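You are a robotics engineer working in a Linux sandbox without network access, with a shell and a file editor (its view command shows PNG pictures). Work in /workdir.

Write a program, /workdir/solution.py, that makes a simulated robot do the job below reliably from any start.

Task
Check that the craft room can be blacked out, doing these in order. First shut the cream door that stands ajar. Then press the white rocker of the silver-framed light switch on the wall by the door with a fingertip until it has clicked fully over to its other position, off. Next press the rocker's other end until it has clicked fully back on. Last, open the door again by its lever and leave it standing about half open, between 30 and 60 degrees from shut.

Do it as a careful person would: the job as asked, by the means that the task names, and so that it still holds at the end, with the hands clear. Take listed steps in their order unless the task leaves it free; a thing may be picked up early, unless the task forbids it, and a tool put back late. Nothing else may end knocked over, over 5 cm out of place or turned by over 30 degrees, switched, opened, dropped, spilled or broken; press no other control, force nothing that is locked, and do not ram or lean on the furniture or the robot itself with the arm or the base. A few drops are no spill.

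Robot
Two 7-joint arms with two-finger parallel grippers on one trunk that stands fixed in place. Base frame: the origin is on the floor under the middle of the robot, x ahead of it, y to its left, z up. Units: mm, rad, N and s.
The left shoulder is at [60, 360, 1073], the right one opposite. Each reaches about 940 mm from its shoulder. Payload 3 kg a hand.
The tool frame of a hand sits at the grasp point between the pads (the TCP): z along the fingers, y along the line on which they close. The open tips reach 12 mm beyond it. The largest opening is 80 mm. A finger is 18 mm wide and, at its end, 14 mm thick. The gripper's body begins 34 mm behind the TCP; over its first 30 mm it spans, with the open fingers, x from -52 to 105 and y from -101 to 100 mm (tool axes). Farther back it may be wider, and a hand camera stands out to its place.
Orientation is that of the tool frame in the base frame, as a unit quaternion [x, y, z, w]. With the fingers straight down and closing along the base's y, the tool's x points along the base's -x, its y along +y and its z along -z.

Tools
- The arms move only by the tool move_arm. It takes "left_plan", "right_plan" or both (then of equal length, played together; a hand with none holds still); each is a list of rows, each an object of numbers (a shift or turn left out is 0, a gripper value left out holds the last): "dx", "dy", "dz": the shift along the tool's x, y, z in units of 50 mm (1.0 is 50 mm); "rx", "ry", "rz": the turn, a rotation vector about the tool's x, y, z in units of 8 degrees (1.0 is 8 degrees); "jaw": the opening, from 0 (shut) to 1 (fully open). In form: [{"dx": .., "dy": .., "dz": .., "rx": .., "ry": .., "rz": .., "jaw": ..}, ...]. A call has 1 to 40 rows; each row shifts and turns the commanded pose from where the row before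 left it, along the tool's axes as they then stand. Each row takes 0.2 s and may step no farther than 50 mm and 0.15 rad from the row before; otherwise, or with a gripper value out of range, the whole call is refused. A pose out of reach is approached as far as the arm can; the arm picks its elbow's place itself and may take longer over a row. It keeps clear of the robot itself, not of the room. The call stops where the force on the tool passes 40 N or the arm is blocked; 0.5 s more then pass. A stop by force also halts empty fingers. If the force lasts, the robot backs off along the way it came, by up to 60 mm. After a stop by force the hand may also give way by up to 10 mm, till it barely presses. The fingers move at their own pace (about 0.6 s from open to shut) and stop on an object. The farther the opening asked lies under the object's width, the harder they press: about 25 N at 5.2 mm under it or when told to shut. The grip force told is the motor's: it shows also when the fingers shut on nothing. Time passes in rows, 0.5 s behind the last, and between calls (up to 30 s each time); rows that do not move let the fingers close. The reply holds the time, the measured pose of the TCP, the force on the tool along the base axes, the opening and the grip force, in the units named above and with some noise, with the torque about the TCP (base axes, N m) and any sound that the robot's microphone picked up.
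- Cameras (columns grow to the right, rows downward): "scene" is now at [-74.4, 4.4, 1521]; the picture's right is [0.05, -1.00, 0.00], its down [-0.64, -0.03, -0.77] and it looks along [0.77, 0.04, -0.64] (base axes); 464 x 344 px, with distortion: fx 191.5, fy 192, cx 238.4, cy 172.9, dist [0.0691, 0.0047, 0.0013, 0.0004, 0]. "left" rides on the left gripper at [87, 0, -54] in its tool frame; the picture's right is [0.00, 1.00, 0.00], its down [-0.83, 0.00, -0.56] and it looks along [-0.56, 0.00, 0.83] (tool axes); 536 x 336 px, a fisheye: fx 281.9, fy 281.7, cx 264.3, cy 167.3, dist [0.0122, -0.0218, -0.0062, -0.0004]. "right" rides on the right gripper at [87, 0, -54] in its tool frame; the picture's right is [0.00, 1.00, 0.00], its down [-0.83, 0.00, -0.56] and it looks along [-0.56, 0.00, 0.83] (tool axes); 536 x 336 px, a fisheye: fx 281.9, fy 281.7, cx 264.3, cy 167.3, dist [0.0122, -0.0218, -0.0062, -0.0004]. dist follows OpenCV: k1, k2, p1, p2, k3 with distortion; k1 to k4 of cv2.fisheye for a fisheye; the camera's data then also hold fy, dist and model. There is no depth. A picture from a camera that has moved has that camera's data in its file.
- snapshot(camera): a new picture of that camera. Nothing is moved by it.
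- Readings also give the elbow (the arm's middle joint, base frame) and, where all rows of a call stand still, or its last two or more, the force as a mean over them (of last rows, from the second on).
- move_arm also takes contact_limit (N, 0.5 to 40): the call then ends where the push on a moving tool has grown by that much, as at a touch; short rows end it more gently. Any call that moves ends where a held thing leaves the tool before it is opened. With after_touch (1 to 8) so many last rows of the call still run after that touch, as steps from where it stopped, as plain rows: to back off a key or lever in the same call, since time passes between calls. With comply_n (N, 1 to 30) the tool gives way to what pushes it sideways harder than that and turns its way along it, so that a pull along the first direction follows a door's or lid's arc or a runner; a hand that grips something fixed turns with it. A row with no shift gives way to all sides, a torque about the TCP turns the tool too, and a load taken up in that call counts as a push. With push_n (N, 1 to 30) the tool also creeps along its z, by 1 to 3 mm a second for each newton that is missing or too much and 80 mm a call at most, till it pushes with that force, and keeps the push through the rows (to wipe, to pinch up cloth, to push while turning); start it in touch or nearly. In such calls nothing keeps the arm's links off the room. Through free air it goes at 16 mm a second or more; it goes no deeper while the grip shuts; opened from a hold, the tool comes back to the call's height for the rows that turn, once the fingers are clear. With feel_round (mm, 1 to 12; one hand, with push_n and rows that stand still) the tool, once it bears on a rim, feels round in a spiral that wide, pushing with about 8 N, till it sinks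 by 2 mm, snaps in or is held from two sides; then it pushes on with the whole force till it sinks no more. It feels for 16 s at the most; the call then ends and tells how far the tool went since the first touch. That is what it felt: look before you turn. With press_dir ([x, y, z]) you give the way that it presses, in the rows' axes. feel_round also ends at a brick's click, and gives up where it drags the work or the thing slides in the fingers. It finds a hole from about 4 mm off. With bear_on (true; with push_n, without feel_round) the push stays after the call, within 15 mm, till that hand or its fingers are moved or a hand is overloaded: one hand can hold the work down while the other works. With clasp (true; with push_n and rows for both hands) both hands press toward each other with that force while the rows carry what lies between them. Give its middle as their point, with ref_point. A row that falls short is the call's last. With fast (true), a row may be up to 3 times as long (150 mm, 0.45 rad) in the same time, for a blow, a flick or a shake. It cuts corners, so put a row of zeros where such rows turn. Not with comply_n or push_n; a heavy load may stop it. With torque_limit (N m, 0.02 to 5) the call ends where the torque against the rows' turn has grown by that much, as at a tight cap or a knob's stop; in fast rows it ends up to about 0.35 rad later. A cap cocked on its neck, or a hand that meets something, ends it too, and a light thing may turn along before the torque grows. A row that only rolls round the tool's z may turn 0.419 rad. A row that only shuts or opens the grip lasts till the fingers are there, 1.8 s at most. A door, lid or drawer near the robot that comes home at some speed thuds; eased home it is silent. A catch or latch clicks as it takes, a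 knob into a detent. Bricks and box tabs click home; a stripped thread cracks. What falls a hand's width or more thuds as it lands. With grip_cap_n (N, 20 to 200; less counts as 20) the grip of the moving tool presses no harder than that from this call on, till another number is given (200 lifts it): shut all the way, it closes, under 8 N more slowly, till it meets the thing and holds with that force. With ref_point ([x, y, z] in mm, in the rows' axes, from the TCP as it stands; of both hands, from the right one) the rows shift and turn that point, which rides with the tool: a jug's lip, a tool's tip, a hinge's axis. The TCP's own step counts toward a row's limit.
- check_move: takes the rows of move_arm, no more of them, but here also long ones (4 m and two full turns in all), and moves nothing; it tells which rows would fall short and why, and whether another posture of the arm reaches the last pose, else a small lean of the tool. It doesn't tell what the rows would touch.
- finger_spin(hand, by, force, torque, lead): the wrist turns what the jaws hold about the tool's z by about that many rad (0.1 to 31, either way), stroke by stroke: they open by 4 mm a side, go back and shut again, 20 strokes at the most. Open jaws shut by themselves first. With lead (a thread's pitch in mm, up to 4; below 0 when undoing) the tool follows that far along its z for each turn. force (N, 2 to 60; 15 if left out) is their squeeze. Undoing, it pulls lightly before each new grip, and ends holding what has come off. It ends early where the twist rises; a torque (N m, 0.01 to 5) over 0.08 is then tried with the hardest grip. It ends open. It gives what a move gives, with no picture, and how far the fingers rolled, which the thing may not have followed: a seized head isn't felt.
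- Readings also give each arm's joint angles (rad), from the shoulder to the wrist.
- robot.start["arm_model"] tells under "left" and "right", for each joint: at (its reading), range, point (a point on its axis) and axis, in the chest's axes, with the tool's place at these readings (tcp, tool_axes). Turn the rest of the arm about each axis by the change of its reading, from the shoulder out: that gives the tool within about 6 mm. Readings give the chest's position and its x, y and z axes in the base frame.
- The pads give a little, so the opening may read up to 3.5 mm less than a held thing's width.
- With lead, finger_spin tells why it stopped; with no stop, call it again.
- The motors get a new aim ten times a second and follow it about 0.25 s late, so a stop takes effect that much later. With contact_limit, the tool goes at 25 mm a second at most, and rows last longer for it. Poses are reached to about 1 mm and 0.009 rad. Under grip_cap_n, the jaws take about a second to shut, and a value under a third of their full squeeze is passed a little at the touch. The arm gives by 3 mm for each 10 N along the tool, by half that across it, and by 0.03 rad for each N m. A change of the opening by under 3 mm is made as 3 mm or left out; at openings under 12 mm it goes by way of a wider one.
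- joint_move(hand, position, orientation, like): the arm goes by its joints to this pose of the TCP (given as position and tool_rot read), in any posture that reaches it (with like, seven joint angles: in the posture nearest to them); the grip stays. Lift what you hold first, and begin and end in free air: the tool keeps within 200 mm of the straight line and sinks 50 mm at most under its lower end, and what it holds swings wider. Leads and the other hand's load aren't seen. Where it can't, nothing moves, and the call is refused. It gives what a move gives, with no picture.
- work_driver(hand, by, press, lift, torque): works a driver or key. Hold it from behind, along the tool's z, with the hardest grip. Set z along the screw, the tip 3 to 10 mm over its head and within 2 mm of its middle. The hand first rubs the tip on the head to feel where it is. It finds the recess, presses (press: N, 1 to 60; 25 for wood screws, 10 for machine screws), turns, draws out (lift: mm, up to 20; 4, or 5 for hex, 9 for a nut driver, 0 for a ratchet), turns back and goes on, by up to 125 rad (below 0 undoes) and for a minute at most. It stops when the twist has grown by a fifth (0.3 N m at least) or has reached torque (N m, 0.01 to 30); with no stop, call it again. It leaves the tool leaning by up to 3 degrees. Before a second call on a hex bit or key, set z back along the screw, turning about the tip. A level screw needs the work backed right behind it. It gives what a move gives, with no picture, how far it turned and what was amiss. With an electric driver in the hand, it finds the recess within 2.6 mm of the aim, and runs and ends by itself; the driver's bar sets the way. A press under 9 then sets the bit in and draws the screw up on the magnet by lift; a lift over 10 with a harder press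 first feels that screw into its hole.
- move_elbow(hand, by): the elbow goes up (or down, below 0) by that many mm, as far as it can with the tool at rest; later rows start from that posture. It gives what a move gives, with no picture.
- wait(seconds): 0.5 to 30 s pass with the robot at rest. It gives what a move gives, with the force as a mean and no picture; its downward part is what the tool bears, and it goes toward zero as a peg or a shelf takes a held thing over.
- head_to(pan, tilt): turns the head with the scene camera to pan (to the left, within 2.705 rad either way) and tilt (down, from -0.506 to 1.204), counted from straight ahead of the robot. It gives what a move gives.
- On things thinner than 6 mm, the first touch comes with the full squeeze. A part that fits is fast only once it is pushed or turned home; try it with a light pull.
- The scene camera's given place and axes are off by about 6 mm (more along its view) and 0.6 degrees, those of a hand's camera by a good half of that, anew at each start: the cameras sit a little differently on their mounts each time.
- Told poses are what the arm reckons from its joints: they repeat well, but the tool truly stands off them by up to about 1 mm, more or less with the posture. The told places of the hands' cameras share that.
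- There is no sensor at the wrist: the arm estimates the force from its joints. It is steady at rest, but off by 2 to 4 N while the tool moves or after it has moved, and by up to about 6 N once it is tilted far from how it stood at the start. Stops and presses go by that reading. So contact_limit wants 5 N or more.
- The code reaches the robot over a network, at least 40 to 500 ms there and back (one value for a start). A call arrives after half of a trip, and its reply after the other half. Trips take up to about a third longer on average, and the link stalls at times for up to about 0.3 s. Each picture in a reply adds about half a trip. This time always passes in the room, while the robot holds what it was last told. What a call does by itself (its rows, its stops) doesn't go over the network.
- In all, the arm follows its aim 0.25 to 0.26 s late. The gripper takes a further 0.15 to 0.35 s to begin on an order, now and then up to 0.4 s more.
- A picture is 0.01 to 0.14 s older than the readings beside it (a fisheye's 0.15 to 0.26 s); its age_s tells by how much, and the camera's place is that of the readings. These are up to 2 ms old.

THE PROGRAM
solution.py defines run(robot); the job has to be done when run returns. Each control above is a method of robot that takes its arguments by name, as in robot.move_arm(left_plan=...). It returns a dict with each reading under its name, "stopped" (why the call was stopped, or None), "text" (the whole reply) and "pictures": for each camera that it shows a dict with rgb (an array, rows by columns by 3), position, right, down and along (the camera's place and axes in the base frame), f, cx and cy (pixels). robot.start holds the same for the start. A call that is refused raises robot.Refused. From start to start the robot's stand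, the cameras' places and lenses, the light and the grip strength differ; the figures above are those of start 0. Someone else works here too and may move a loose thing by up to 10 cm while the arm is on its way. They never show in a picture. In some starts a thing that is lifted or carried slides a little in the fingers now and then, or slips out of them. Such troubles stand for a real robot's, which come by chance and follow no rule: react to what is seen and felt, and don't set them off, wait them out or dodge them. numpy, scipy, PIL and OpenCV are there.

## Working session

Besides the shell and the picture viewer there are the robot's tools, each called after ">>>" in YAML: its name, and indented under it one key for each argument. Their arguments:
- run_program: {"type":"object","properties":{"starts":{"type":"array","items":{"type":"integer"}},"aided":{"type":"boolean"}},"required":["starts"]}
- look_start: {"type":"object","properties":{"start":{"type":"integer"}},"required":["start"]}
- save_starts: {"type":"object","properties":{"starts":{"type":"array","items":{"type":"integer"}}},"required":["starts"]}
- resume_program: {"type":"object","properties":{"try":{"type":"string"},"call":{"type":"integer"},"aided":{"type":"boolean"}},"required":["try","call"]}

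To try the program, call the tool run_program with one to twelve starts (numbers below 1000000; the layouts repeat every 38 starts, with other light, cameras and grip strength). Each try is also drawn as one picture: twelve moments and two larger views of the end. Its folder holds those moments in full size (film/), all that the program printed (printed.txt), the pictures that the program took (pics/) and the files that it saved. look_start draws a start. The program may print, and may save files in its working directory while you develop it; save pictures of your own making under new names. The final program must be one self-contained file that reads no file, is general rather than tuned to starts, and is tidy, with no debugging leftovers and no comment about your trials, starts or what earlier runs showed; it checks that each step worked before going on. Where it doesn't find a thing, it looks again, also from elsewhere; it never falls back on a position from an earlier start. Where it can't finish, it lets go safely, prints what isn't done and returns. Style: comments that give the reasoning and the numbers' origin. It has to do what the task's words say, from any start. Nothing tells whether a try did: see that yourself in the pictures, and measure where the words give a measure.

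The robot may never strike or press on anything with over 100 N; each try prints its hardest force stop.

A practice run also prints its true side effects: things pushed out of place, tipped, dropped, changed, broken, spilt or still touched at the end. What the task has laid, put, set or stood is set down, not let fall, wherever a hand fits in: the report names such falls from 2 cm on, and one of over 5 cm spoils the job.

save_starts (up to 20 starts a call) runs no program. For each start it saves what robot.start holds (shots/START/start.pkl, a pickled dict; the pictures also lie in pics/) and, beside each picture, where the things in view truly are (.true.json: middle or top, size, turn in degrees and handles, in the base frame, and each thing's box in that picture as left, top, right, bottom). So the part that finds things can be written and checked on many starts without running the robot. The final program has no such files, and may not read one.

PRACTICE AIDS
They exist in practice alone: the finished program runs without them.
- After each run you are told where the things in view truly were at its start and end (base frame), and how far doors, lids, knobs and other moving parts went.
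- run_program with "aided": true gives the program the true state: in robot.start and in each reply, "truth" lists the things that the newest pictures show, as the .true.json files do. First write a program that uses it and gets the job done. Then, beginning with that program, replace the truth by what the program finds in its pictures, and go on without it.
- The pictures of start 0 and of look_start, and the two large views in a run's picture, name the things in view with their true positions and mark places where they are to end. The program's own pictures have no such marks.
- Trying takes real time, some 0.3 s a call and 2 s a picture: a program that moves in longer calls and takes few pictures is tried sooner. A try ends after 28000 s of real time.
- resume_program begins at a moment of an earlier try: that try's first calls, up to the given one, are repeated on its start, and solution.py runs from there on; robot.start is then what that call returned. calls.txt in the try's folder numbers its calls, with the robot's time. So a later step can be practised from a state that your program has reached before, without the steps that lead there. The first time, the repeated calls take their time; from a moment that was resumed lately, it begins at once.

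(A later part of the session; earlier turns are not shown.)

View /workdir/pics/m_scene_0.png

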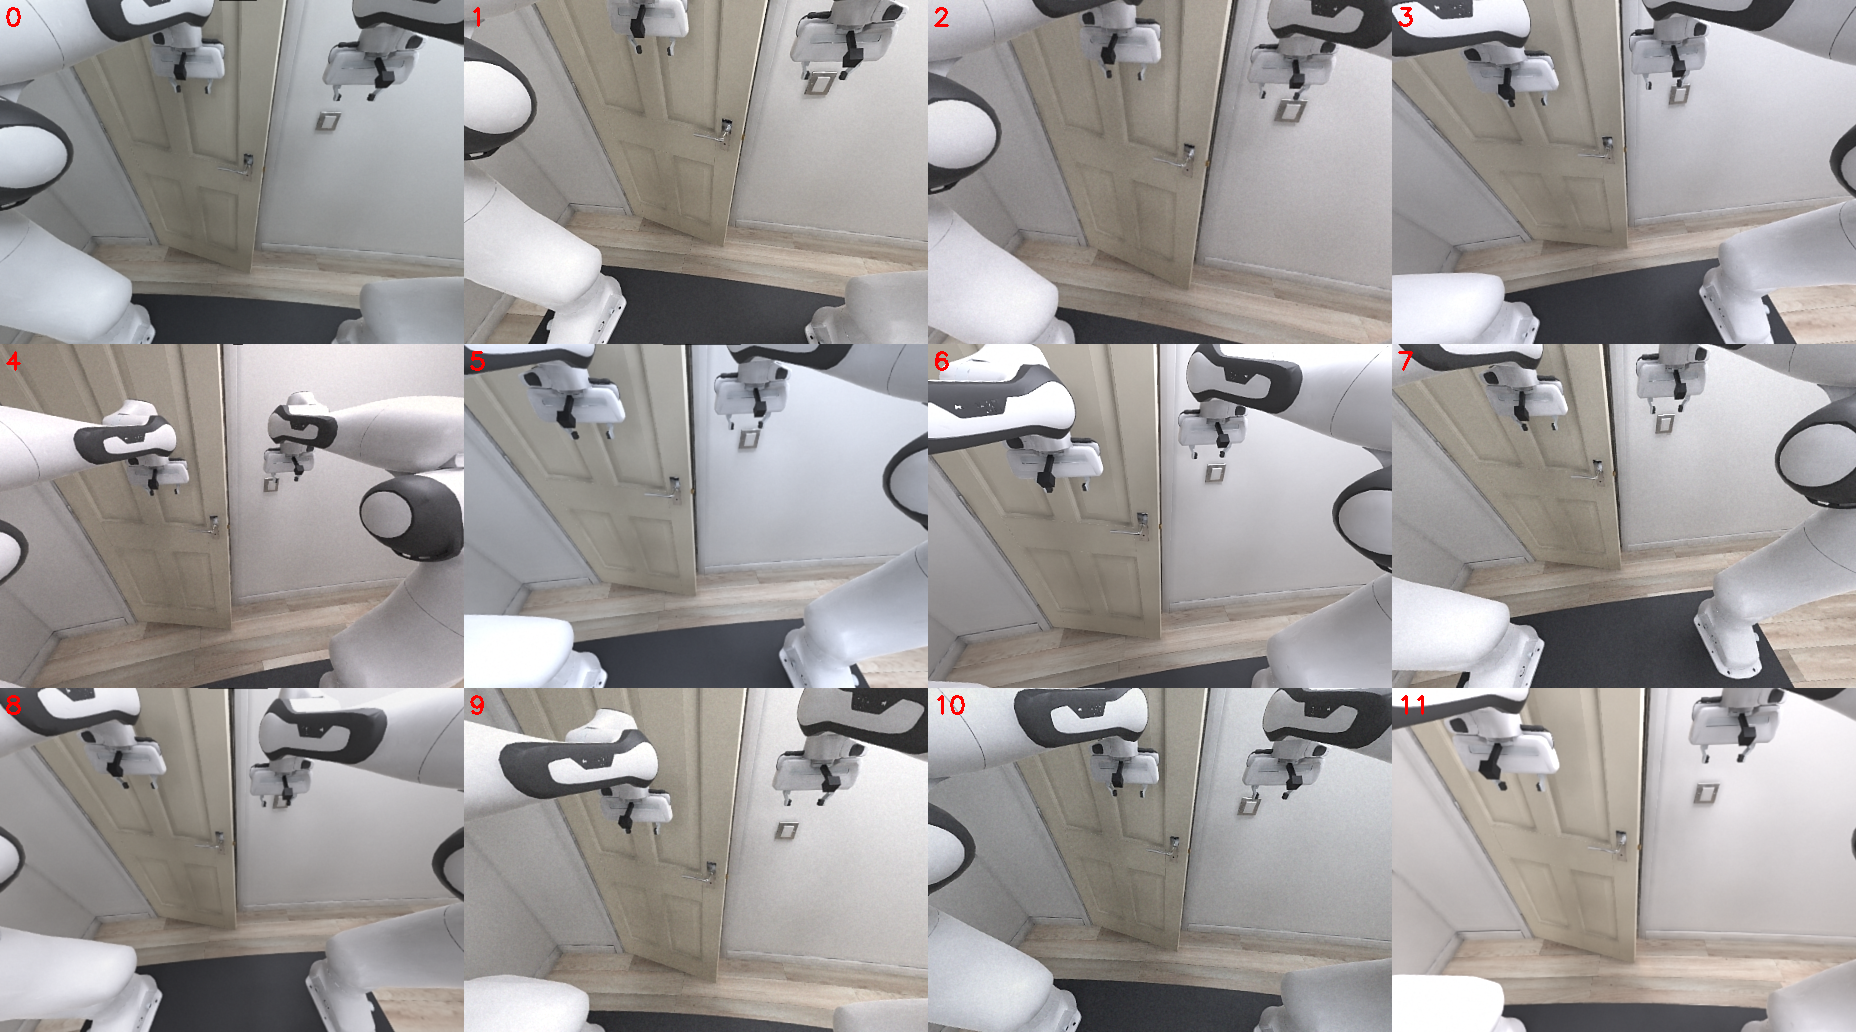

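View /workdir/pics/m_right_0.png

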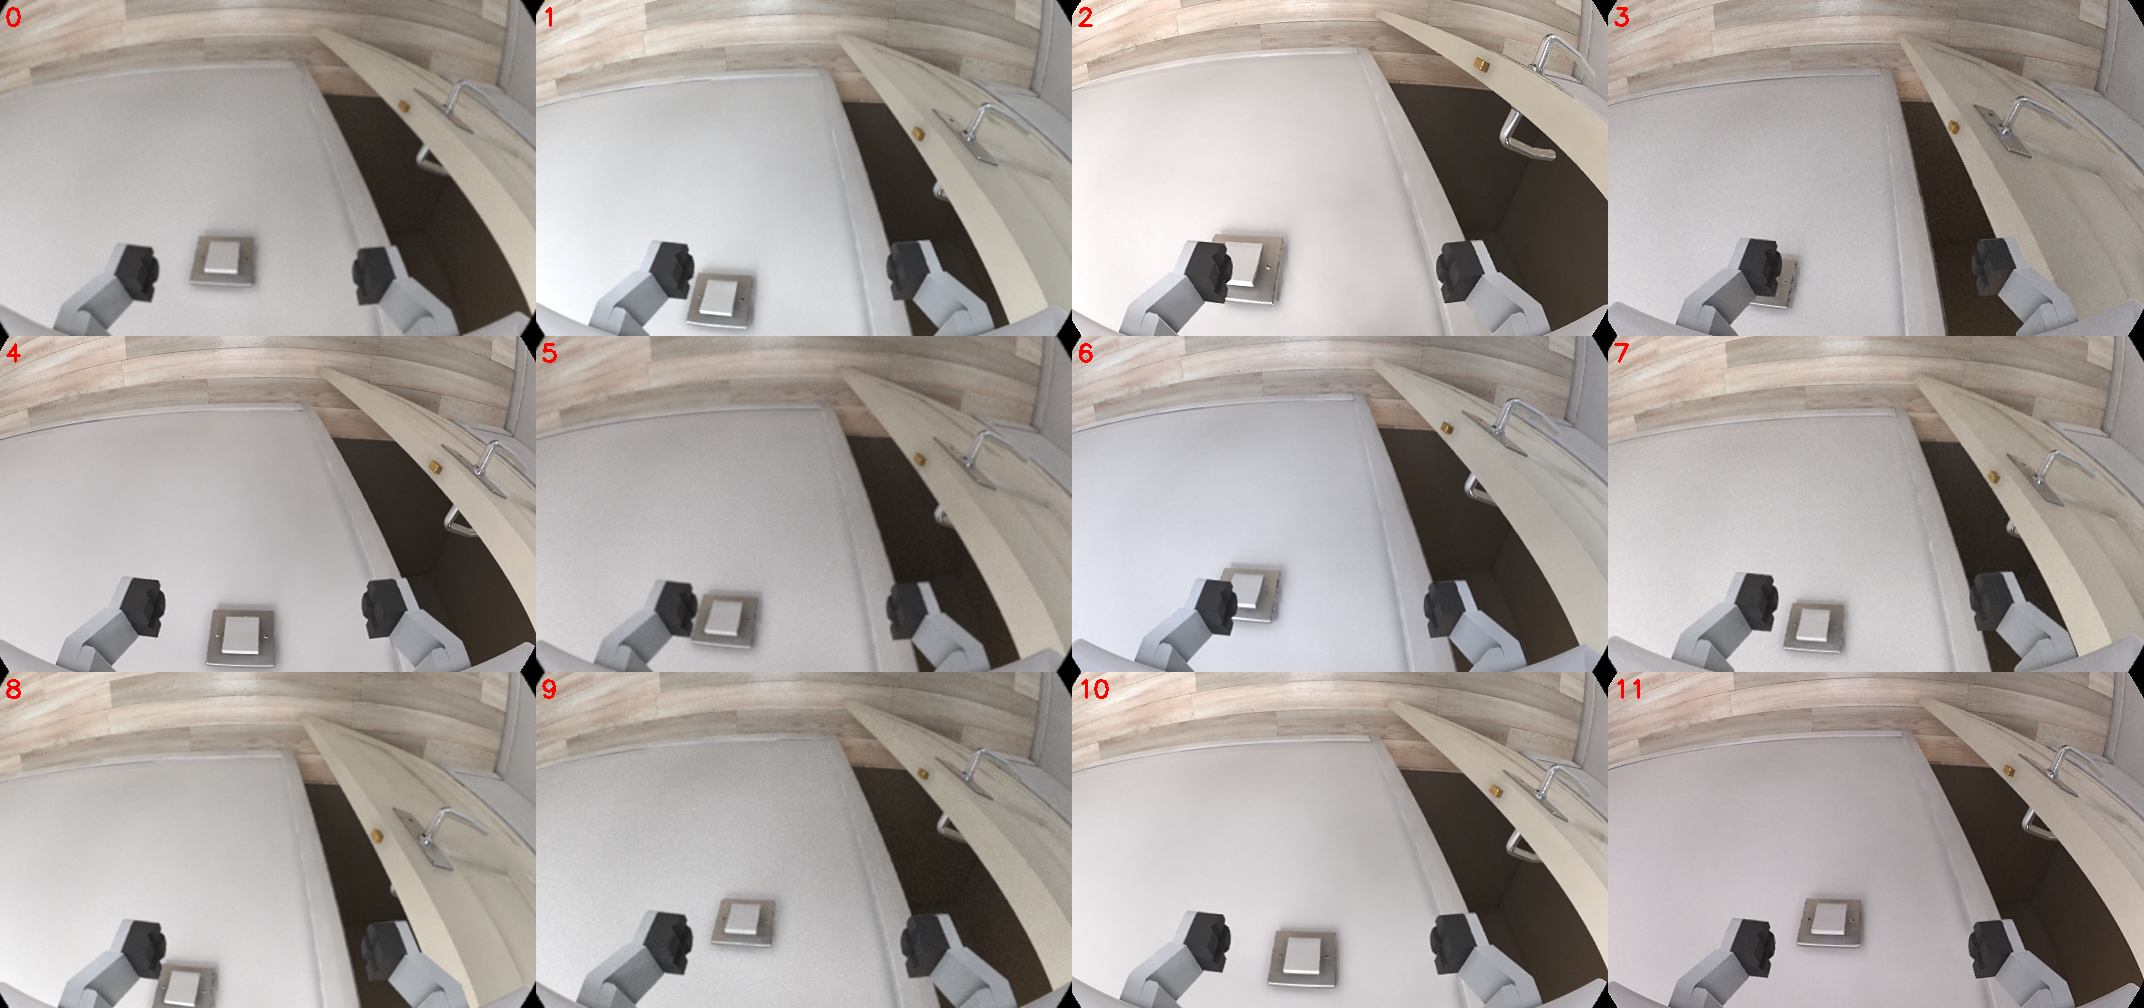

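```bash
cd /workdir; cat > kin.py <<'E'
import numpy as np,pickle
from scipy.spatial.transform import Rotation as Ro
S=pickle.load(open('shots/0/start.pkl','rb'))
CH=np.array([0,0,1073.])
def rot(a,t):
    a=np.asarray(a,float);a=a/np.linalg.norm(a);return Ro.from_rotvec(a*t).as_matrix()
class Arm:
    def __init__(s,h):
        m=S['arm_model'][h];s.at=np.array(m['at']);s.rng=np.array(m['range']);s.pt=np.array(m['point'])+CH
        s.ax=np.array(m['axis']);s.tcp=np.array(m['tcp'])+CH;s.R=Ro.from_matrix(np.array(m['tool_axes']).T).as_matrix()
    def fk(s,q):
        R=np.eye(3);t=np.zeros(3);P=[];A=[]
        for i in range(7):
            P.append(R@s.pt[i]+t);A.append(R@s.ax[i])
            r=rot(s.ax[i],q[i]-s.at[i]); t=t+R@(s.pt[i]-r@s.pt[i]);R=R@r
        return R@s.tcp+t,R@s.R,np.array(P),np.array(A)
    def ik(s,p,R,q,it=100,qn=None):
        q=np.array(q,float);mid=s.rng.mean(1);half=(s.rng[:,1]-s.rng[:,0])/2
        for k in range(it):
            p0,R0,P,A=s.fk(q)
            e=np.r_[(p-p0)/300,Ro.from_matrix(R@R0.T).as_rotvec()]
            J=np.vstack([np.cross(A,p0-P).T/300,A.T])
            Ji=J.T@np.linalg.inv(J@J.T+1e-3*np.eye(6))
            u=(q-mid)/half
            g=-0.3*u**5 if k<it-15 else 0*u
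            dq=Ji@e+(np.eye(7)-Ji@J)@g
            dq*=min(1,0.3/max(1e-9,abs(dq).max()))
            q=np.clip(q+dq,s.rng[:,0],s.rng[:,1])
        return q,np.linalg.norm(e)*300,(np.minimum(q-s.rng[:,0],s.rng[:,1]-q)).min()
E
cat > t1.py <<'E'
from kin import *
np.set_printoptions(precision=2,suppress=True,linewidth=200)
Z=np.array([0,0,1.])
def grasp(H,ang,lev,yaw,pitch,flip):
    a=np.radians(ang);d=np.array([-np.sin(a),-np.cos(a),0]);n=np.array([-np.cos(a),np.sin(a),0])
    piv=np.array([*H,1020.])+720*d-4.7*n
    g=-70*d+58*n
    z=-n;y=Z*flip;x=np.cross(y,z);R=np.c_[x,y,z]
    R=rot(-d,np.radians(pitch))@rot(Z,np.radians(yaw))@R
    L=rot(n,np.radians(lev))
    return piv+L@g,L@R
rng=np.random.default_rng(0)
for hand,yaw,pitch,flip in [('right',40,0,1),('right',40,0,-1),('right',45,20,1),('right',45,20,-1),('left',0,30,1),('left',0,30,-1)]:
  A=Arm(hand)
  for H in [(748,692),(848,742)]:
    print(hand,yaw,pitch,flip,H)
    p,R=grasp(H,0,0,yaw,pitch,flip); print('  tool x',R[:,0],'z',R[:,2])
    best=max((A.ik(p,R,A.at+rng.normal(0,.3,7)*(k>0)) for k in range(4)),key=lambda r:r[2]-r[1])
    q=best[0]
    for ang,lev in [(0,0),(0,20),(0,40),(3,40),(6,0),(15,0),(25,0),(32,0),(39,0)]:
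        p,R=grasp(H,ang,lev,yaw,pitch,flip);q,e,m=A.ik(p,R,q,40);P=A.fk(q)[2]
        if (ang,lev) in [(0,0),(0,40),(25,0),(39,0)]:print('   ',ang,lev,q,'err %.0f marg %.2f'%(e,m),'elb',P[3].round(),'wr',P[4].round(),'fl',P[6].round())
E
python3 t1.py
```

```text
right 40 0 1 (748, 692)
  tool x [-0.64  0.77  0.  ] z [0.77 0.64 0.  ]
    0 0 [-0.31  0.73  0.95  1.86  2.86  0.67 -1.94] err 0 marg 0.00 elb [ 315. -372. 1276.] wr [ 556. -115. 1102.] fl [ 618.  -22. 1020.]
    0 40 [ 1.37  0.77 -0.9   1.76  2.64  0.37 -1.12] err 0 marg 0.22 elb [ 174. -122. 1265.] wr [ 511.   -3. 1102.] fl [ 618.  -24. 1016.]
    25 0 [ 1.15  0.05  0.06  2.73  2.86  1.37 -1.87] err 444 marg 0.00 elb [  95. -269. 1385.] wr [ 169.  -69. 1055.] fl [187.  49. 983.]
    39 0 [ 1.74 -0.09  0.06  3.04  2.86  1.69 -1.75] err 752 marg 0.00 elb [  46. -309. 1395.] wr [  12. -156. 1035.] fl [-47. -42. 984.]
right 40 0 1 (848, 742)
  tool x [-0.64  0.77  0.  ] z [0.77 0.64 0.  ]
    0 0 [-0.    1.    0.8   1.26  2.75  0.42 -1.86] err 0 marg 0.11 elb [ 357. -302. 1196.] wr [ 652.  -61. 1104.] fl [ 718.   28. 1020.]
    0 40 [ 0.87  0.96 -0.39  1.13  2.26  0.09 -0.95] err 0 marg 0.60 elb [ 280. -149. 1191.] wr [ 603.   50. 1090.] fl [ 718.   26. 1016.]
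    25 0 [-0.24  1.73  1.53  2.11  2.86  1.6  -3.21] err 49 marg 0.00 elb [ 382. -355. 1020.] wr [ 349.   36. 1024.] fl [ 429.  148. 1041.]
    39 0 [ 0.3   1.73  1.57  1.84  2.86  2.12 -3.21] err 46 marg 0.00 elb [ 333. -188. 1024.] wr [ 193.  179. 1029.] fl [ 298.  268. 1047.]
right 40 0 -1 (748, 692)
  tool x [ 0.64 -0.77  0.  ] z [0.77 0.64 0.  ]
    0 0 [-0.37  1.42  1.29  1.94 -0.21 -0.58 -2.74] err 118 marg 0.00 elb [ 383. -399. 1099.] wr [475. -35. 985.] fl [ 603.   12. 1004.]
    0 40 [ 0.37  0.66  0.22  1.98  0.05 -0.58 -2.31] err 21 marg 0.00 elb [ 294. -251. 1273.] wr [498. -83. 982.] fl [ 619.  -22. 1009.]
    25 0 [ 2.38  1.5  -1.23  2.26  1.25 -0.34 -1.12] err 0 marg 0.23 elb [-117.  -85. 1069.] wr [235.  34. 941.] fl [ 328.  100. 1020.]
    39 0 [ 2.52  0.9  -1.21  2.03 -1.04  0.9   0.74] err 0 marg 0.35 elb [-111. -141. 1245.] wr [  92.  152. 1079.] fl [ 198.  219. 1020.]
right 40 0 -1 (848, 742)
  tool x [ 0.64 -0.77  0.  ] z [0.77 0.64 0.  ]
    0 0 [ 0.04  1.32  0.9   1.27 -0.38 -0.58 -2.15] err 23 marg 0.00 elb [ 376. -282. 1103.] wr [605.  -4. 946.] fl [ 719.   34. 1014.]
    0 40 [ 0.45  0.93  0.12  1.44 -0.01 -0.37 -2.24] err 0 marg 0.21 elb [ 328. -220. 1197.] wr [601. -39. 981.] fl [ 718.   26. 1016.]
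    25 0 [ 2.06  1.56 -1.28  1.91  1.23 -0.3  -1.15] err 0 marg 0.16 elb [ -19.  -44. 1052.] wr [334.  87. 940.] fl [ 428.  150. 1020.]
    39 0 [ 2.23  1.08 -1.2   1.78 -0.97  0.74  0.65] err 0 marg 0.64 elb [ -57.  -81. 1197.] wr [ 192.  197. 1073.] fl [ 298.  269. 1020.]
right 45 20 1 (748, 692)
  tool x [-0.66  0.71  0.24] z [ 0.66  0.71 -0.24]
    0 0 [ 0.7   0.46 -0.16  1.8   2.56  0.52 -0.79] err 0 marg 0.30 elb [ 232. -233. 1320.] wr [ 538.  -61. 1144.] fl [ 628.  -29. 1044.]
    0 40 [ 1.05  0.63 -0.44  1.7   1.76  0.04 -0.26] err 0 marg 0.62 elb [ 213. -164. 1285.] wr [ 508.   18. 1101.] fl [ 628.  -13. 1039.]
    25 0 [ 2.44  1.47 -1.4   2.12  2.41  0.07  0.98] err 0 marg 0.26 elb [-128.  -94. 1090.] wr [ 201.  106. 1013.] fl [ 335.   89. 1044.]
    39 0 [ 2.23  1.19 -1.1   1.44  2.65 -0.58  0.55] err 89 marg 0.00 elb [ -71.  -72. 1154.] wr [  75.  276. 1046.] fl [ 207.  236. 1033.]
right 45 20 1 (848, 742)
  tool x [-0.66  0.71  0.24] z [ 0.66  0.71 -0.24]
    0 0 [ 0.31  0.87  0.4   1.16  2.22  0.18 -0.75] err 0 marg 0.65 elb [ 326. -240. 1219.] wr [ 635.   -9. 1142.] fl [ 728.   21. 1044.]
    0 40 [ 0.89  0.92 -0.4   1.32  1.03  0.14  0.5 ] err 0 marg 0.71 elb [ 273. -150. 1205.] wr [ 591.   24. 1057.] fl [ 728.   37. 1039.]
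    25 0 [ 2.09  1.46 -1.37  1.76  2.37  0.05  0.94] err 0 marg 0.27 elb [ -26.  -46. 1092.] wr [ 301.  159. 1016.] fl [ 435.  139. 1044.]
    39 0 [ 1.82  1.26 -0.92  0.96  2.57 -0.58  0.44] err 121 marg 0.00 elb [  45.  -38. 1122.] wr [ 171.  328. 1056.] fl [ 304.  297. 1034.]
right 45 20 -1 (748, 692)
  tool x [ 0.66 -0.71 -0.24] z [ 0.66  0.71 -0.24]
    0 0 [-0.59  1.47  1.44  1.71 -2.69  0.3  -0.06] err 0 marg 0.17 elb [ 367. -469. 1093.] wr [ 614. -167. 1044.] fl [ 628.  -29. 1044.]
    0 40 [-0.29  0.78  0.89  1.75 -1.88  0.31 -0.56] err 0 marg 0.88 elb [ 327. -374. 1260.] wr [ 591. -134. 1094.] fl [ 628.  -13. 1039.]
    25 0 [-0.22  0.35  1.31  2.36 -2.27  1.06  1.06] err 0 marg 0.59 elb [ 203. -310. 1362.] wr [ 275.   -0. 1132.] fl [ 335.   89. 1044.]
    39 0 [ 0.6   0.47  0.95  2.09 -1.81  1.52  1.  ] err 0 marg 0.95 elb [ 177. -200. 1332.] wr [ 122.  131. 1128.] fl [ 201.  207. 1044.]
right 45 20 -1 (848, 742)
  tool x [ 0.66 -0.71 -0.24] z [ 0.66  0.71 -0.24]
    0 0 [ 0.02  1.18  1.05  0.91  2.43 -0.12  1.59] err 0 marg 0.43 elb [ 366. -281. 1155.] wr [ 686.  -54. 1153.] fl [ 728.   21. 1044.]
    0 40 [ 0.29  1.34  1.22  0.57  1.67 -0.58  1.64] err 50 marg 0.00 elb [ 338. -195. 1117.] wr [ 655.   34. 1155.] fl [ 715.   37. 1030.]
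    25 0 [ 2.86  0.86  1.55  0.1   2.02 -0.58 -3.65] err 1612 marg 0.00 elb [-195. -373. 1277.] wr [-468. -251. 1531.] fl [-585. -279. 1463.]
    39 0 [ 2.86  0.9   1.55  0.1   1.93 -0.58 -3.65] err 1566 marg 0.00 elb [-202. -371. 1268.] wr [-484. -246. 1512.] fl [-599. -263. 1437.]
left 0 30 1 (748, 692)
  tool x [0. 1. 0.] z [ 0.87  0.   -0.5 ]
    0 0 [ 0.46  0.35  0.02  1.91 -1.83  0.42  0.53] err 0 marg 1.00 elb [ 227.  277. 1341.] wr [ 538.  118. 1162.] fl [ 608.   42. 1070.]
    0 40 [-0.56  0.88  1.15  1.94 -2.62  0.64  1.17] err 0 marg 0.25 elb [ 325.  437. 1248.] wr [ 556.  163. 1086.] fl [ 608.   58. 1013.]
    25 0 [ 1.07 -0.48 -0.6   2.76 -2.52  0.36  0.8 ] err 0 marg 0.27 elb [  60.  456. 1385.] wr [ 317.  244. 1178.] fl [ 347.  162. 1070.]
    39 0 [ 0.51 -1.08 -0.82  3.04 -2.54 -0.12  0.06] err 92 marg 0.00 elb [-131.  537. 1271.] wr [ 235.  434. 1169.] fl [ 266.  311. 1114.]
left 0 30 1 (848, 742)
  tool x [0. 1. 0.] z [ 0.87  0.   -0.5 ]
    0 0 [ 0.19  0.56  0.16  1.62 -1.8   0.33  0.33] err 0 marg 0.91 elb [ 290.  303. 1298.] wr [ 630.  175. 1148.] fl [ 708.   92. 1070.]
    0 40 [-0.54  1.09  1.11  1.61 -2.59  0.45  0.93] err 0 marg 0.27 elb [ 353.  448. 1187.] wr [ 651.  222. 1067.] fl [ 708.  108. 1013.]
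    25 0 [-1.5   0.98  1.71  2.62 -2.43  0.56  0.01] err 0 marg 0.41 elb [ 159.  610. 1258.] wr [ 400.  331. 1124.] fl [ 447.  212. 1070.]
    39 0 [-2.21  1.07  1.68  2.97 -2.17  0.07 -0.74] err 0 marg 0.07 elb [ -37.  628. 1233.] wr [ 276.  452. 1072.] fl [ 330.  325. 1070.]
left 0 30 -1 (748, 692)
  tool x [ 0. -1.  0.] z [ 0.87  0.   -0.5 ]
    0 0 [-1.47 -1.14  1.89  1.88  1.67  0.13  1.1 ] err 0 marg 0.59 elb [ 108.   56. 1182.] wr [ 476.    2. 1056.] fl [ 608.   42. 1070.]
    0 40 [-1.46 -1.25  1.82  1.88  2.66  0.45  0.83] err 0 marg 0.20 elb [ 106.   47. 1153.] wr [ 483.   11. 1049.] fl [ 608.   58. 1013.]
    25 0 [-0.44 -1.07  1.37  2.8   2.42  0.48  0.12] err 0 marg 0.23 elb [-149.  172. 1239.] wr [ 221.  124. 1114.] fl [ 346.  162. 1070.]
    39 0 [ 0.76 -1.18  0.02  3.04  2.53 -0.12 -0.91] err 94 marg 0.00 elb [-129.  540. 1269.] wr [ 152.  267. 1241.] fl [ 242.  261. 1136.]
left 0 30 -1 (848, 742)
  tool x [ 0. -1.  0.] z [ 0.87  0.   -0.5 ]
    0 0 [ 1.26  1.02 -1.01  1.6   1.53  0.04  0.99] err 0 marg 0.61 elb [ 217.  103. 1200.] wr [ 579.   44. 1060.] fl [ 708.   92. 1070.]
    0 40 [ 1.25  1.05 -1.07  1.58  2.6   0.39  0.56] err 0 marg 0.26 elb [ 222.  104. 1194.] wr [ 592.   59. 1071.] fl [ 708.  108. 1013.]
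    25 0 [ 2.25  0.98 -1.75  2.66  2.39  0.71 -0.08] err 0 marg 0.38 elb [ -37.  111. 1261.] wr [ 329.  170. 1130.] fl [ 446.  212. 1070.]
    39 0 [ 2.6   1.24 -2.23  3.04  2.06  1.13 -0.17] err 94 marg 0.00 elb [-149.  159. 1223.] wr [ 225.  271. 1174.] fl [ 352.  272. 1119.]
```

```bash
cd /workdir; cat > t2.py <<'E'
from kin import *
import itertools,sys
np.set_printoptions(precision=2,suppress=True,linewidth=200)
Z=np.array([0,0,1.])
def grasp(H,ang,lev,yaw,pitch,flip,s=70):
    a=np.radians(ang);d=np.array([-np.sin(a),-np.cos(a),0]);n=np.array([-np.cos(a),np.sin(a),0])
    piv=np.array([*H,1020.])+720*d-4.7*n
    g=-s*d+58*n
    z=-n;y=Z*flip;x=np.cross(y,z);R=np.c_[x,y,z]
    R=rot(-d,np.radians(pitch))@rot(Z,np.radians(yaw))@R
    L=rot(n,np.radians(lev))
    return piv+L@g,L@R
A=Arm('right')
path=[(0,0),(0,12),(0,24),(0,36),(3,36),(4,18),(5,0),(10,0),(15,0),(20,0),(25,0),(30,0),(34,0),(38,0)]
if __name__=='__main__':
 for flip,yaw,pitch in itertools.product([-1,1],[20,30],[0,15]):
  print('flip',flip,'yaw',yaw,'pitch',pitch)
  for H in [(748,692),(848,742)]:
    q=np.array([-0.3,1.0,1.0,1.6,-1.9,0.6,0.4 if flip<0 else -2.7])
    out=[]
    for k,(ang,lev) in enumerate(path):
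        p,R=grasp(H,ang,lev,yaw,pitch,flip);q,e,m=A.ik(p,R,q,25 if k else 60);P=A.fk(q)[2]
        w7=p-207*R[:,2]
        out.append((q,e,m,P,w7))
    print('  ',H,'maxerr %.0f minmarg %.2f'%(max(o[1] for o in out),min(o[2] for o in out)),'clear %.0f'%np.linalg.norm(w7[:2]-[60,360]))
    for k in (0,3,13): print('      ',out[k][0],out[k][3][3].round(),out[k][3][4].round())
E
python3 t2.py
```

```text
flip -1 yaw 20 pitch 0
   (748, 692) maxerr 0 minmarg 0.04 clear 97
       [ 0.26  0.49  0.38  1.91 -2.82  0.87  1.18] [ 262. -275. 1315.] [ 512.  -60. 1101.]
       [ 0.46  0.5   0.13  1.85 -2.64  0.65  0.55] [ 256. -250. 1310.] [ 526.  -58. 1099.]
       [ 1.25  0.62  0.33  1.74 -1.52  1.89  0.8 ] [ 112. -118. 1286.] [  90.  218. 1083.]
   (848, 742) maxerr 0 minmarg 0.13 clear 153
       [ 0.59  0.8  -0.02  1.32 -2.73  0.59  1.24] [ 297. -204. 1234.] [ 610.   -6. 1103.]
       [ 0.75  0.88 -0.31  1.23 -2.45  0.32  0.6 ] [ 291. -178. 1214.] [ 625.   -5. 1101.]
       [ 1.48  0.77 -0.16  1.46 -1.42  1.59  0.65] [  98.  -83. 1242.] [ 187.  260. 1074.]
flip -1 yaw 20 pitch 15
   (748, 692) maxerr 0 minmarg 0.22 clear 103
       [-0.21  0.65  0.89  1.84 -2.64  0.65  0.81] [ 300. -345. 1294.] [ 543.  -86. 1127.]
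       [ 0.13  0.56  0.51  1.82 -2.22  0.63  0.11] [ 281. -291. 1303.] [ 538.  -64. 1111.]
       [ 0.94  0.59  0.67  1.77 -1.49  1.82  0.86] [ 155. -144. 1299.] [ 110.  208. 1130.]
   (848, 742) maxerr 0 minmarg 0.40 clear 159
       [ 0.26  0.86  0.4   1.23 -2.46  0.36  0.76] [ 331. -256. 1222.] [ 644.  -39. 1123.]
       [ 0.56  0.85 -0.04  1.26 -1.82  0.35 -0.1 ] [ 309. -209. 1221.] [ 633.  -25. 1096.]
       [ 1.31  0.68  0.04  1.49 -1.35  1.5   0.69] [ 124. -105. 1267.] [ 204.  250. 1119.]
flip -1 yaw 30 pitch 0
   (748, 692) maxerr 71 minmarg 0.00 clear 125
       [ 0.26  0.48  0.34  1.9  -2.86  0.8   1.38] [ 261. -279. 1317.] [ 522.  -76. 1105.]
       [ 0.05  0.57  0.55  1.8  -2.8   0.5   0.45] [ 288. -306. 1300.] [ 555.  -88. 1111.]
       [ 0.98  0.58  0.62  1.91 -1.73  1.87  0.82] [ 148. -142. 1299.] [  92.  182. 1084.]
   (848, 742) maxerr 64 minmarg 0.00 clear 157
       [ 0.62  0.8  -0.08  1.31 -2.86  0.54  1.57] [ 296. -202. 1234.] [ 615.  -11. 1108.]
       [ 0.29  0.9   0.32  1.19 -2.62  0.24  0.28] [ 337. -251. 1208.] [ 658.  -50. 1102.]
       [ 1.23  0.67  0.16  1.64 -1.7   1.58  0.72] [ 135. -111. 1271.] [ 192.  226. 1078.]
flip -1 yaw 30 pitch 15
   (748, 692) maxerr 0 minmarg 0.01 clear 131
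       [-0.51  1.04  1.26  1.83 -2.85  0.59  0.51] [ 348. -432. 1210.] [ 570. -128. 1098.]
       [-0.2   0.7   0.85  1.8  -2.29  0.53 -0.07] [ 312. -349. 1280.] [ 562.  -99. 1108.]
       [ 0.71  0.59  0.9   1.93 -1.69  1.78  0.9 ] [ 183. -168. 1307.] [ 111.  173. 1126.]
   (848, 742) maxerr 0 minmarg 0.13 clear 163
       [-0.12  1.14  1.01  1.21 -2.73  0.33  0.44] [ 372. -326. 1164.] [ 670.  -80. 1092.]
       [ 0.25  0.9   0.35  1.24 -1.88  0.28 -0.33] [ 339. -259. 1210.] [ 654.  -59. 1089.]
       [ 0.95  0.63  0.47  1.66 -1.67  1.52  0.78] [ 172. -138. 1284.] [ 209.  216. 1118.]
flip 1 yaw 20 pitch 0
   (748, 692) maxerr 0 minmarg 0.07 clear 97
       [ 0.5   0.47  0.11  1.9  -2.79  0.83 -1.86] [ 244. -248. 1319.] [ 509.  -53. 1104.]
       [ 0.77  0.51 -0.21  1.83 -2.63  0.58 -2.44] [ 234. -215. 1309.] [ 523.  -47. 1103.]
       [ 1.48  0.59  0.05  1.75 -1.41  1.78 -2.35] [  79. -116. 1289.] [  90.  218. 1082.]
   (848, 742) maxerr 0 minmarg 0.19 clear 153
       [ 0.84  0.84 -0.37  1.3  -2.67  0.52 -1.7 ] [ 274. -167. 1226.] [ 604.   10. 1107.]
       [ 0.94  0.97 -0.62  1.18 -2.44  0.22 -2.31] [ 274. -146. 1197.] [ 620.   14. 1106.]
       [ 1.63  0.8  -0.37  1.47 -1.29  1.5  -2.5 ] [  73.  -78. 1237.] [ 187.  259. 1072.]
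flip 1 yaw 20 pitch 15
   (748, 692) maxerr 0 minmarg 0.23 clear 103
       [-0.04  0.56  0.69  1.82 -2.63  0.59 -2.21] [ 283. -317. 1307.] [ 542.  -78. 1134.]
       [ 0.43  0.51  0.16  1.79 -2.17  0.51 -2.92] [ 259. -254. 1309.] [ 540.  -58. 1117.]
       [ 1.19  0.52  0.35  1.78 -1.36  1.69 -2.29] [ 116. -142. 1309.] [ 109.  207. 1129.]
   (848, 742) maxerr 0 minmarg 0.43 clear 159
       [ 0.41  0.83  0.18  1.2  -2.44  0.3  -2.25] [ 319. -233. 1226.] [ 643.  -31. 1132.]
       [ 0.76  0.88 -0.37  1.25 -1.64  0.21 -3.21] [ 293. -180. 1214.] [ 634.  -24. 1099.]
       [ 1.5   0.69 -0.22  1.5  -1.22  1.41 -2.47] [  96.  -99. 1266.] [ 203.  249. 1117.]
flip 1 yaw 30 pitch 0
   (748, 692) maxerr 65 minmarg 0.00 clear 125
       [ 0.59  0.46 -0.01  1.9  -2.86  0.79 -1.62] [ 238. -243. 1320.] [ 516.  -65. 1107.]
       [ 0.41  0.51  0.16  1.78 -2.85  0.44 -2.44] [ 262. -259. 1309.] [ 549.  -69. 1120.]
       [ 1.23  0.52  0.32  1.9  -1.62  1.74 -2.31] [ 110. -140. 1309.] [  93.  183. 1085.]
   (848, 742) maxerr 65 minmarg 0.00 clear 157
       [ 1.    0.91 -0.62  1.3  -2.86  0.51 -1.2 ] [ 257. -141. 1214.] [ 599.   16. 1102.]
       [ 0.47  0.89  0.06  1.14 -2.67  0.18 -2.62] [ 323. -222. 1209.] [ 653.  -33. 1114.]
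       [ 1.43  0.66 -0.11  1.64 -1.58  1.47 -2.41] [ 104. -104. 1271.] [ 192.  226. 1079.]
flip 1 yaw 30 pitch 15
   (748, 692) maxerr 2 minmarg 0.00 clear 131
       [-0.45  0.91  1.16  1.82 -2.86  0.56 -2.48] [ 336. -409. 1241.] [ 569. -121. 1110.]
       [ 0.14  0.56  0.43  1.75 -2.27  0.36 -2.99] [ 284. -293. 1301.] [ 567.  -88. 1123.]
       [ 0.88  0.5   0.7   1.93 -1.59  1.67 -2.24] [ 153. -166. 1319.] [ 111.  173. 1126.]
   (848, 742) maxerr 0 minmarg 0.11 clear 163
       [-0.04  1.06  0.86  1.19 -2.75  0.28 -2.53] [ 364. -309. 1181.] [ 669.  -74. 1106.]
       [ 0.55  0.88 -0.14  1.21 -1.64  0.08 -3.39] [ 317. -214. 1212.] [ 657.  -56. 1095.]
       [ 1.21  0.59  0.14  1.66 -1.53  1.39 -2.36] [ 136. -129. 1291.] [ 209.  217. 1118.]
```

```bash
cd /workdir; cat > lib0.py <<'E'
import numpy as np, pickle
from scipy.spatial.transform import Rotation as Ro
np.set_printoptions(precision=2,suppress=True,linewidth=200)
UP=np.array([0,0,1.])
def turn(axis,a): return Ro.from_rotvec(np.asarray(axis,float)*a).as_matrix()
class Bot:
    def __init__(s,robot):
        s.r=robot; s.last=robot.start; s.n=0
    def note(s,o):
        s.last=o; return o
    def pose(s,h):
        return np.array(s.last[h+'_position']),Ro.from_quat(s.last[h+'_tool_rot']).as_matrix()
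    def rows(s,h,way,step=35,ang=0.11,jaw=None):
        p,R=s.pose(h); rows=[]
        for q,Q in way:
            w=Ro.from_matrix(R.T@Q).as_rotvec()
            n=int(max(1,np.ceil(np.linalg.norm(q-p)/step),np.ceil(np.linalg.norm(w)/ang)))
            d=(q-p)/n
            for i in range(n):
                t=R.T@d/50; r=w/n/np.radians(8)
                row=dict(zip(['dx','dy','dz','rx','ry','rz'],map(float,[*t,*r])))
                if jaw is not None: row['jaw']=jaw
                rows.append(row); R=R@Ro.from_rotvec(w/n).as_matrix()
            p=q
        return rows
    def go(s,h,way,step=35,ang=0.11,jaw=None,**k):
        rows=s.rows(h,way,step,ang,jaw)
        for i in range(0,len(rows),40):
            o=s.note(s.r.move_arm(**{h+'_plan':rows[i:i+40]},**k))
            if o['stopped']: break
        p,R=s.pose(h)
        print(h,'t',o['clock'],'p',p,'err',p-way[-1][0],'%.3f'%Ro.from_matrix(R.T@way[-1][1]).magnitude(),'F',o[h+'_force'],'T',o[h+'_ft_torque'],'open',o[h+'_opening'],'q',o[h+'_joint angles'],'stop',o['stopped'],'|',s.extra(o),list(o.get('pictures',{})))
        return o
    def extra(s,o):
        return [l for l in o['text'].split('\n') if not l.startswith(('left_','right_','chest','head pan','clock'))]
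    def joint(s,h,p,R,like=None):
        k={} if like is None else {'like':list(like)}
        o=s.note(s.r.joint_move(hand=h,position=list(map(float,p)),orientation=list(map(float,Ro.from_matrix(R).as_quat())),**k))
        print('joint',h,'t',o['clock'],o[h+'_position'],o[h+'_joint angles'],o[h+'_force'],o['stopped'],s.extra(o)); return o
    def snap(s,c,name):
        o=s.r.snapshot(camera=c); pic=o['pictures'][c]
        pickle.dump({'pic':pic,'truth':o.get('truth')},open(name+'.pkl','wb'))
        return o
def aim(z,x):
    z=np.array(z,float);z/=np.linalg.norm(z);x=np.array(x,float);x-=z*(x@z);x/=np.linalg.norm(x)
    return np.c_[x,np.cross(z,x),z]
E
cat > e1.py <<'E'
def run(robot):
    b=Bot(robot)
    print(robot.start['truth'])
    p,R=b.pose('left')
    o=b.go('left',[(np.array([380,p[1]+30,p[2]]),R)])
    print(o['text'],o.keys())
    way=[]
    for a in np.radians([-10,15,40,65,85]):
        way.append((np.array([60,360,1300])+(380+70*max(0,a))*np.array([np.cos(a),np.sin(a),0]),turn(UP,a)@R))
    b.go('left',way)
    p,R=b.pose('right')
    b.go('right',[(np.array([400,-300,1250.]),R)])
    for i,(pan,tilt) in enumerate([(0,0.6),(0.7,0.8),(1.5,0.6),(2.6,0.6),(-1.2,0.6),(0,1.2),(0.1,0.5)]):
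        o=robot.head_to(pan=pan,tilt=tilt); print(list(o.get('pictures',{})))
        o=b.snap('scene',f'head{i}')
    print(o['text'],o.keys())
    b.joint('right',[400,-150,1150],aim([1,0.3,-0.3],[0,-1,0]),like=[-0.2,0.2,0.6,2.3,-2.3,0.8,0.6])
    b.snap('right','h0')
    b.snap('scene','s1')
E
cat lib0.py e1.py > solution.py
```

```text
(no output)
```

>>> run_program:
  starts: [0]
  aided: true

```text
start 0: the program ran to its end; ended at 36 s after 20 calls; force stops 0; side effects: none; picture: runs/004_start0/film.png
truly, at the start (base frame, mm): door middle [670.0, 307.0, 999.0], turned to 15.0 degrees (shut 0.0, open 100.0); light switch rocker middle [736.0, -350.0, 1143.0], turned to 7.0 degrees (shut -7.0, open 7.0); door lever middle [595.0, 28.0, 1021.0], turned to -0.0 degrees (shut 0.0, open 40.0)
truly, at the end (base frame, mm): door middle [670.0, 307.0, 999.0], turned to 15.0 degrees (shut 0.0, open 100.0); light switch rocker middle [736.0, -350.0, 1143.0], turned to 7.0 degrees (shut -7.0, open 7.0); door lever middle [595.0, 28.0, 1021.0], turned to -0.0 degrees (shut 0.0, open 40.0)
truly, parts that move: door turns from 0 (shut) to 100 (open) degrees: 15 at the start, 15 to 15 on the way, 15 at the end; light switch rocker turns from -7 (shut) to 7 (open) degrees: 7 at the start, 7 to 7 on the way, 7 at the end; door lever turns from 0 (shut) to 40 (open) degrees: -0 at the start, -0 to -0 on the way, -0 at the end
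.0], 'pivot': [737.0, -350.0, 1143.0], 'now': 7.0, 'shut_open': [-7.0, 7.0]}, {'name': 'door lever', 'centre': [595.0, 28.0, 1021.0], 'handles': [[528.0, 78.0, 1022.0]], 'moves': 'turns', 'axis': [-0.97, 0.26, 0.0], 'pivot': [566.0, -5.0, 1020.0], 'now': -0.0, 'shut_open': [0.0, 40.0]}]
left t 1.8 p [ 380.2  213.9 1328.9] err [ 0.2 -0.2 -0.9] 0.002 F [0.5, 0.9, 0.7] T [-0.04, -0.17, -0.03] open 80.0 q [0.237, -0.571, 0.12, 1.95, 0.066, 1.756, 0.353] stop None | ["left joints allow a turn about the tool's z of: [5.411, -3.316]"] []
clock: 1.8
left_position: [380.2, 213.9, 1328.9]
left_tool_rot: [0.0, 1.0, 0.0, 0.001]
left_force: [0.5, 0.9, 0.7]
left_ft_torque: [-0.04, -0.17, -0.03]
left_opening: 80.0
left_finger_force: 0.0
left_joint angles: [0.237, -0.571, 0.12, 1.95, 0.066, 1.756, 0.353]
left_elbow: [-41.0, 374.0, 1382.8]
right_position: [509.3, -296.3, 1329.0]
right_tool_rot: [0.0, 1.0, 0.0, 0.0]
right_force: [0.2, -0.8, 0.4]
right_ft_torque: [0.08, -0.14, -0.02]
right_opening: 80.0
right_finger_force: 0.1
right_joint angles: [0.04, -0.265, 0.082, 1.691, 0.021, 1.714, 0.122]
right_elbow: [56.1, -353.1, 1400.0]
left joints allow a turn about the tool's z of: [5.411, -3.316]
chest position: [0.3, -0.2, 1072.9]
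chest axes: [[1.0, 0.0, -0.0003], [0.0, 1.0, 0.0001], [0.0003, -0.0001, 1.0]]
head pan, tilt: [0.049, 0.693] dict_keys(['stopped', 'text', 'clock', 'left_position', 'left_tool_rot', 'left_force', 'left_ft_torque', 'left_opening', 'left_finger_force', 'left_joint angles', 'left_elbow', 'right_position', 'right_tool_rot', 'right_force', 'right_ft_torque', 'right_opening', 'right_finger_force', 'right_joint angles', 'right_elbow', "left joints allow a turn about the tool's z of", 'chest position', 'chest axes', 'head pan, tilt', 'truth', 'pictures'])
left t 7.8 p [ 101.1  841.6 1302.3] err [-1.07 -0.41  2.3 ] 0.005 F [-0.6, -0.1, -0.6] T [0.17, -0.03, -0.02] open 80.0 q [-0.45, -0.328, -0.836, 1.688, -0.239, 1.676, 0.199] stop None | ["left joints allow a turn about the tool's z of: [4.538, -1.92]"] []
right t 9.7 p [ 399.1 -300.5 1250.1] err [-0.9 -0.5  0.1] 0.000 F [0.6, -0.2, 0.6] T [0.16, -0.06, 0.14] open 80.0 q [0.058, -0.66, 0.079, 2.225, 0.049, 1.573, 0.12] stop None | ["right joints allow a turn about the tool's z of: [3.316, -5.236]"] []
[]
[]
[]
[]
[]
[]
[]
taken dict_keys(['stopped', 'text', 'taken', 'truth', 'pictures'])
joint right t 34.8 [400.4, -149.6, 1149.8] [0.365, -0.822, 0.113, 2.798, -2.314, 0.169, 0.96] [-2.0, -2.0, -0.8] None []
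```

```bash
cd /workdir; ls runs/004_start0 runs/004_start0/*/; cat runs/004_start0/calls.txt | cut -c1-150; cat > mk.py <<'E'
import cv2,numpy as np,sys
def mont(files,out,cols=4,scale=1):
    ims=[cv2.imread(f) if isinstance(f,str) else f for f in files]
    ims=[cv2.resize(i,None,fx=scale,fy=scale,interpolation=cv2.INTER_CUBIC if scale>1 else cv2.INTER_AREA) for i in ims]
    h=max(i.shape[0] for i in ims);w=max(i.shape[1] for i in ims)
    cols=min(cols,len(ims));rows=-(-len(ims)//cols);M=np.zeros((rows*h,cols*w,3),np.uint8)
    for k,i in enumerate(ims):
        if i.ndim==2:i=cv2.cvtColor(i,cv2.COLOR_GRAY2BGR)
        M[k//cols*h:k//cols*h+i.shape[0],k%cols*w:k%cols*w+i.shape[1]]=i
    cv2.imwrite(out,M)
if __name__=='__main__': mont(sys.argv[4:],sys.argv[1],int(sys.argv[2]),float(sys.argv[3]))
E
python3 mk.py pics/a.png 3 1 $(ls runs/004_start0/pics/*.png | grep -v 000_)
```

```text
runs/004_start0:
calls.txt
film
film.png
h0.pkl
head0.pkl
head1.pkl
head2.pkl
head3.pkl
head4.pkl
head5.pkl
head6.pkl
pics
printed.txt
s1.pkl
solution.py

runs/004_start0/film/:
00_0s.png
01_8s.png
02_12s.png
03_14s.png
04_17s.png
05_20s.png
06_25s.png
07_28s.png
08_30s.png
09_35s.png
10_36s.png
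11_36s.png

runs/004_start0/pics/:
000_left.json
000_left.png
000_right.json
000_right.png
000_scene.json
000_scene.png
006_scene.json
006_scene.png
008_scene.json
008_scene.png
010_scene.json
010_scene.png
012_scene.json
012_scene.png
014_scene.json
014_scene.png
016_scene.json
016_scene.png
018_scene.json
018_scene.png
020_right.json
020_right.png
022_scene.json
022_scene.png
1 1.8 s move_arm
2 7.8 s move_arm
3 9.7 s move_arm
4 11.2 s head_to
5 11.7 s snapshot
6 13.8 s head_to
7 14.3 s snapshot
8 16.6 s head_to
9 17.0 s snapshot
10 19.4 s head_to
11 19.9 s snapshot
12 24.2 s head_to
13 24.6 s snapshot
14 27.1 s head_to
15 27.6 s snapshot
16 29.8 s head_to
17 30.2 s snapshot
18 34.8 s joint_move
19 35.3 s snapshot
20 36.0 s snapshot
```

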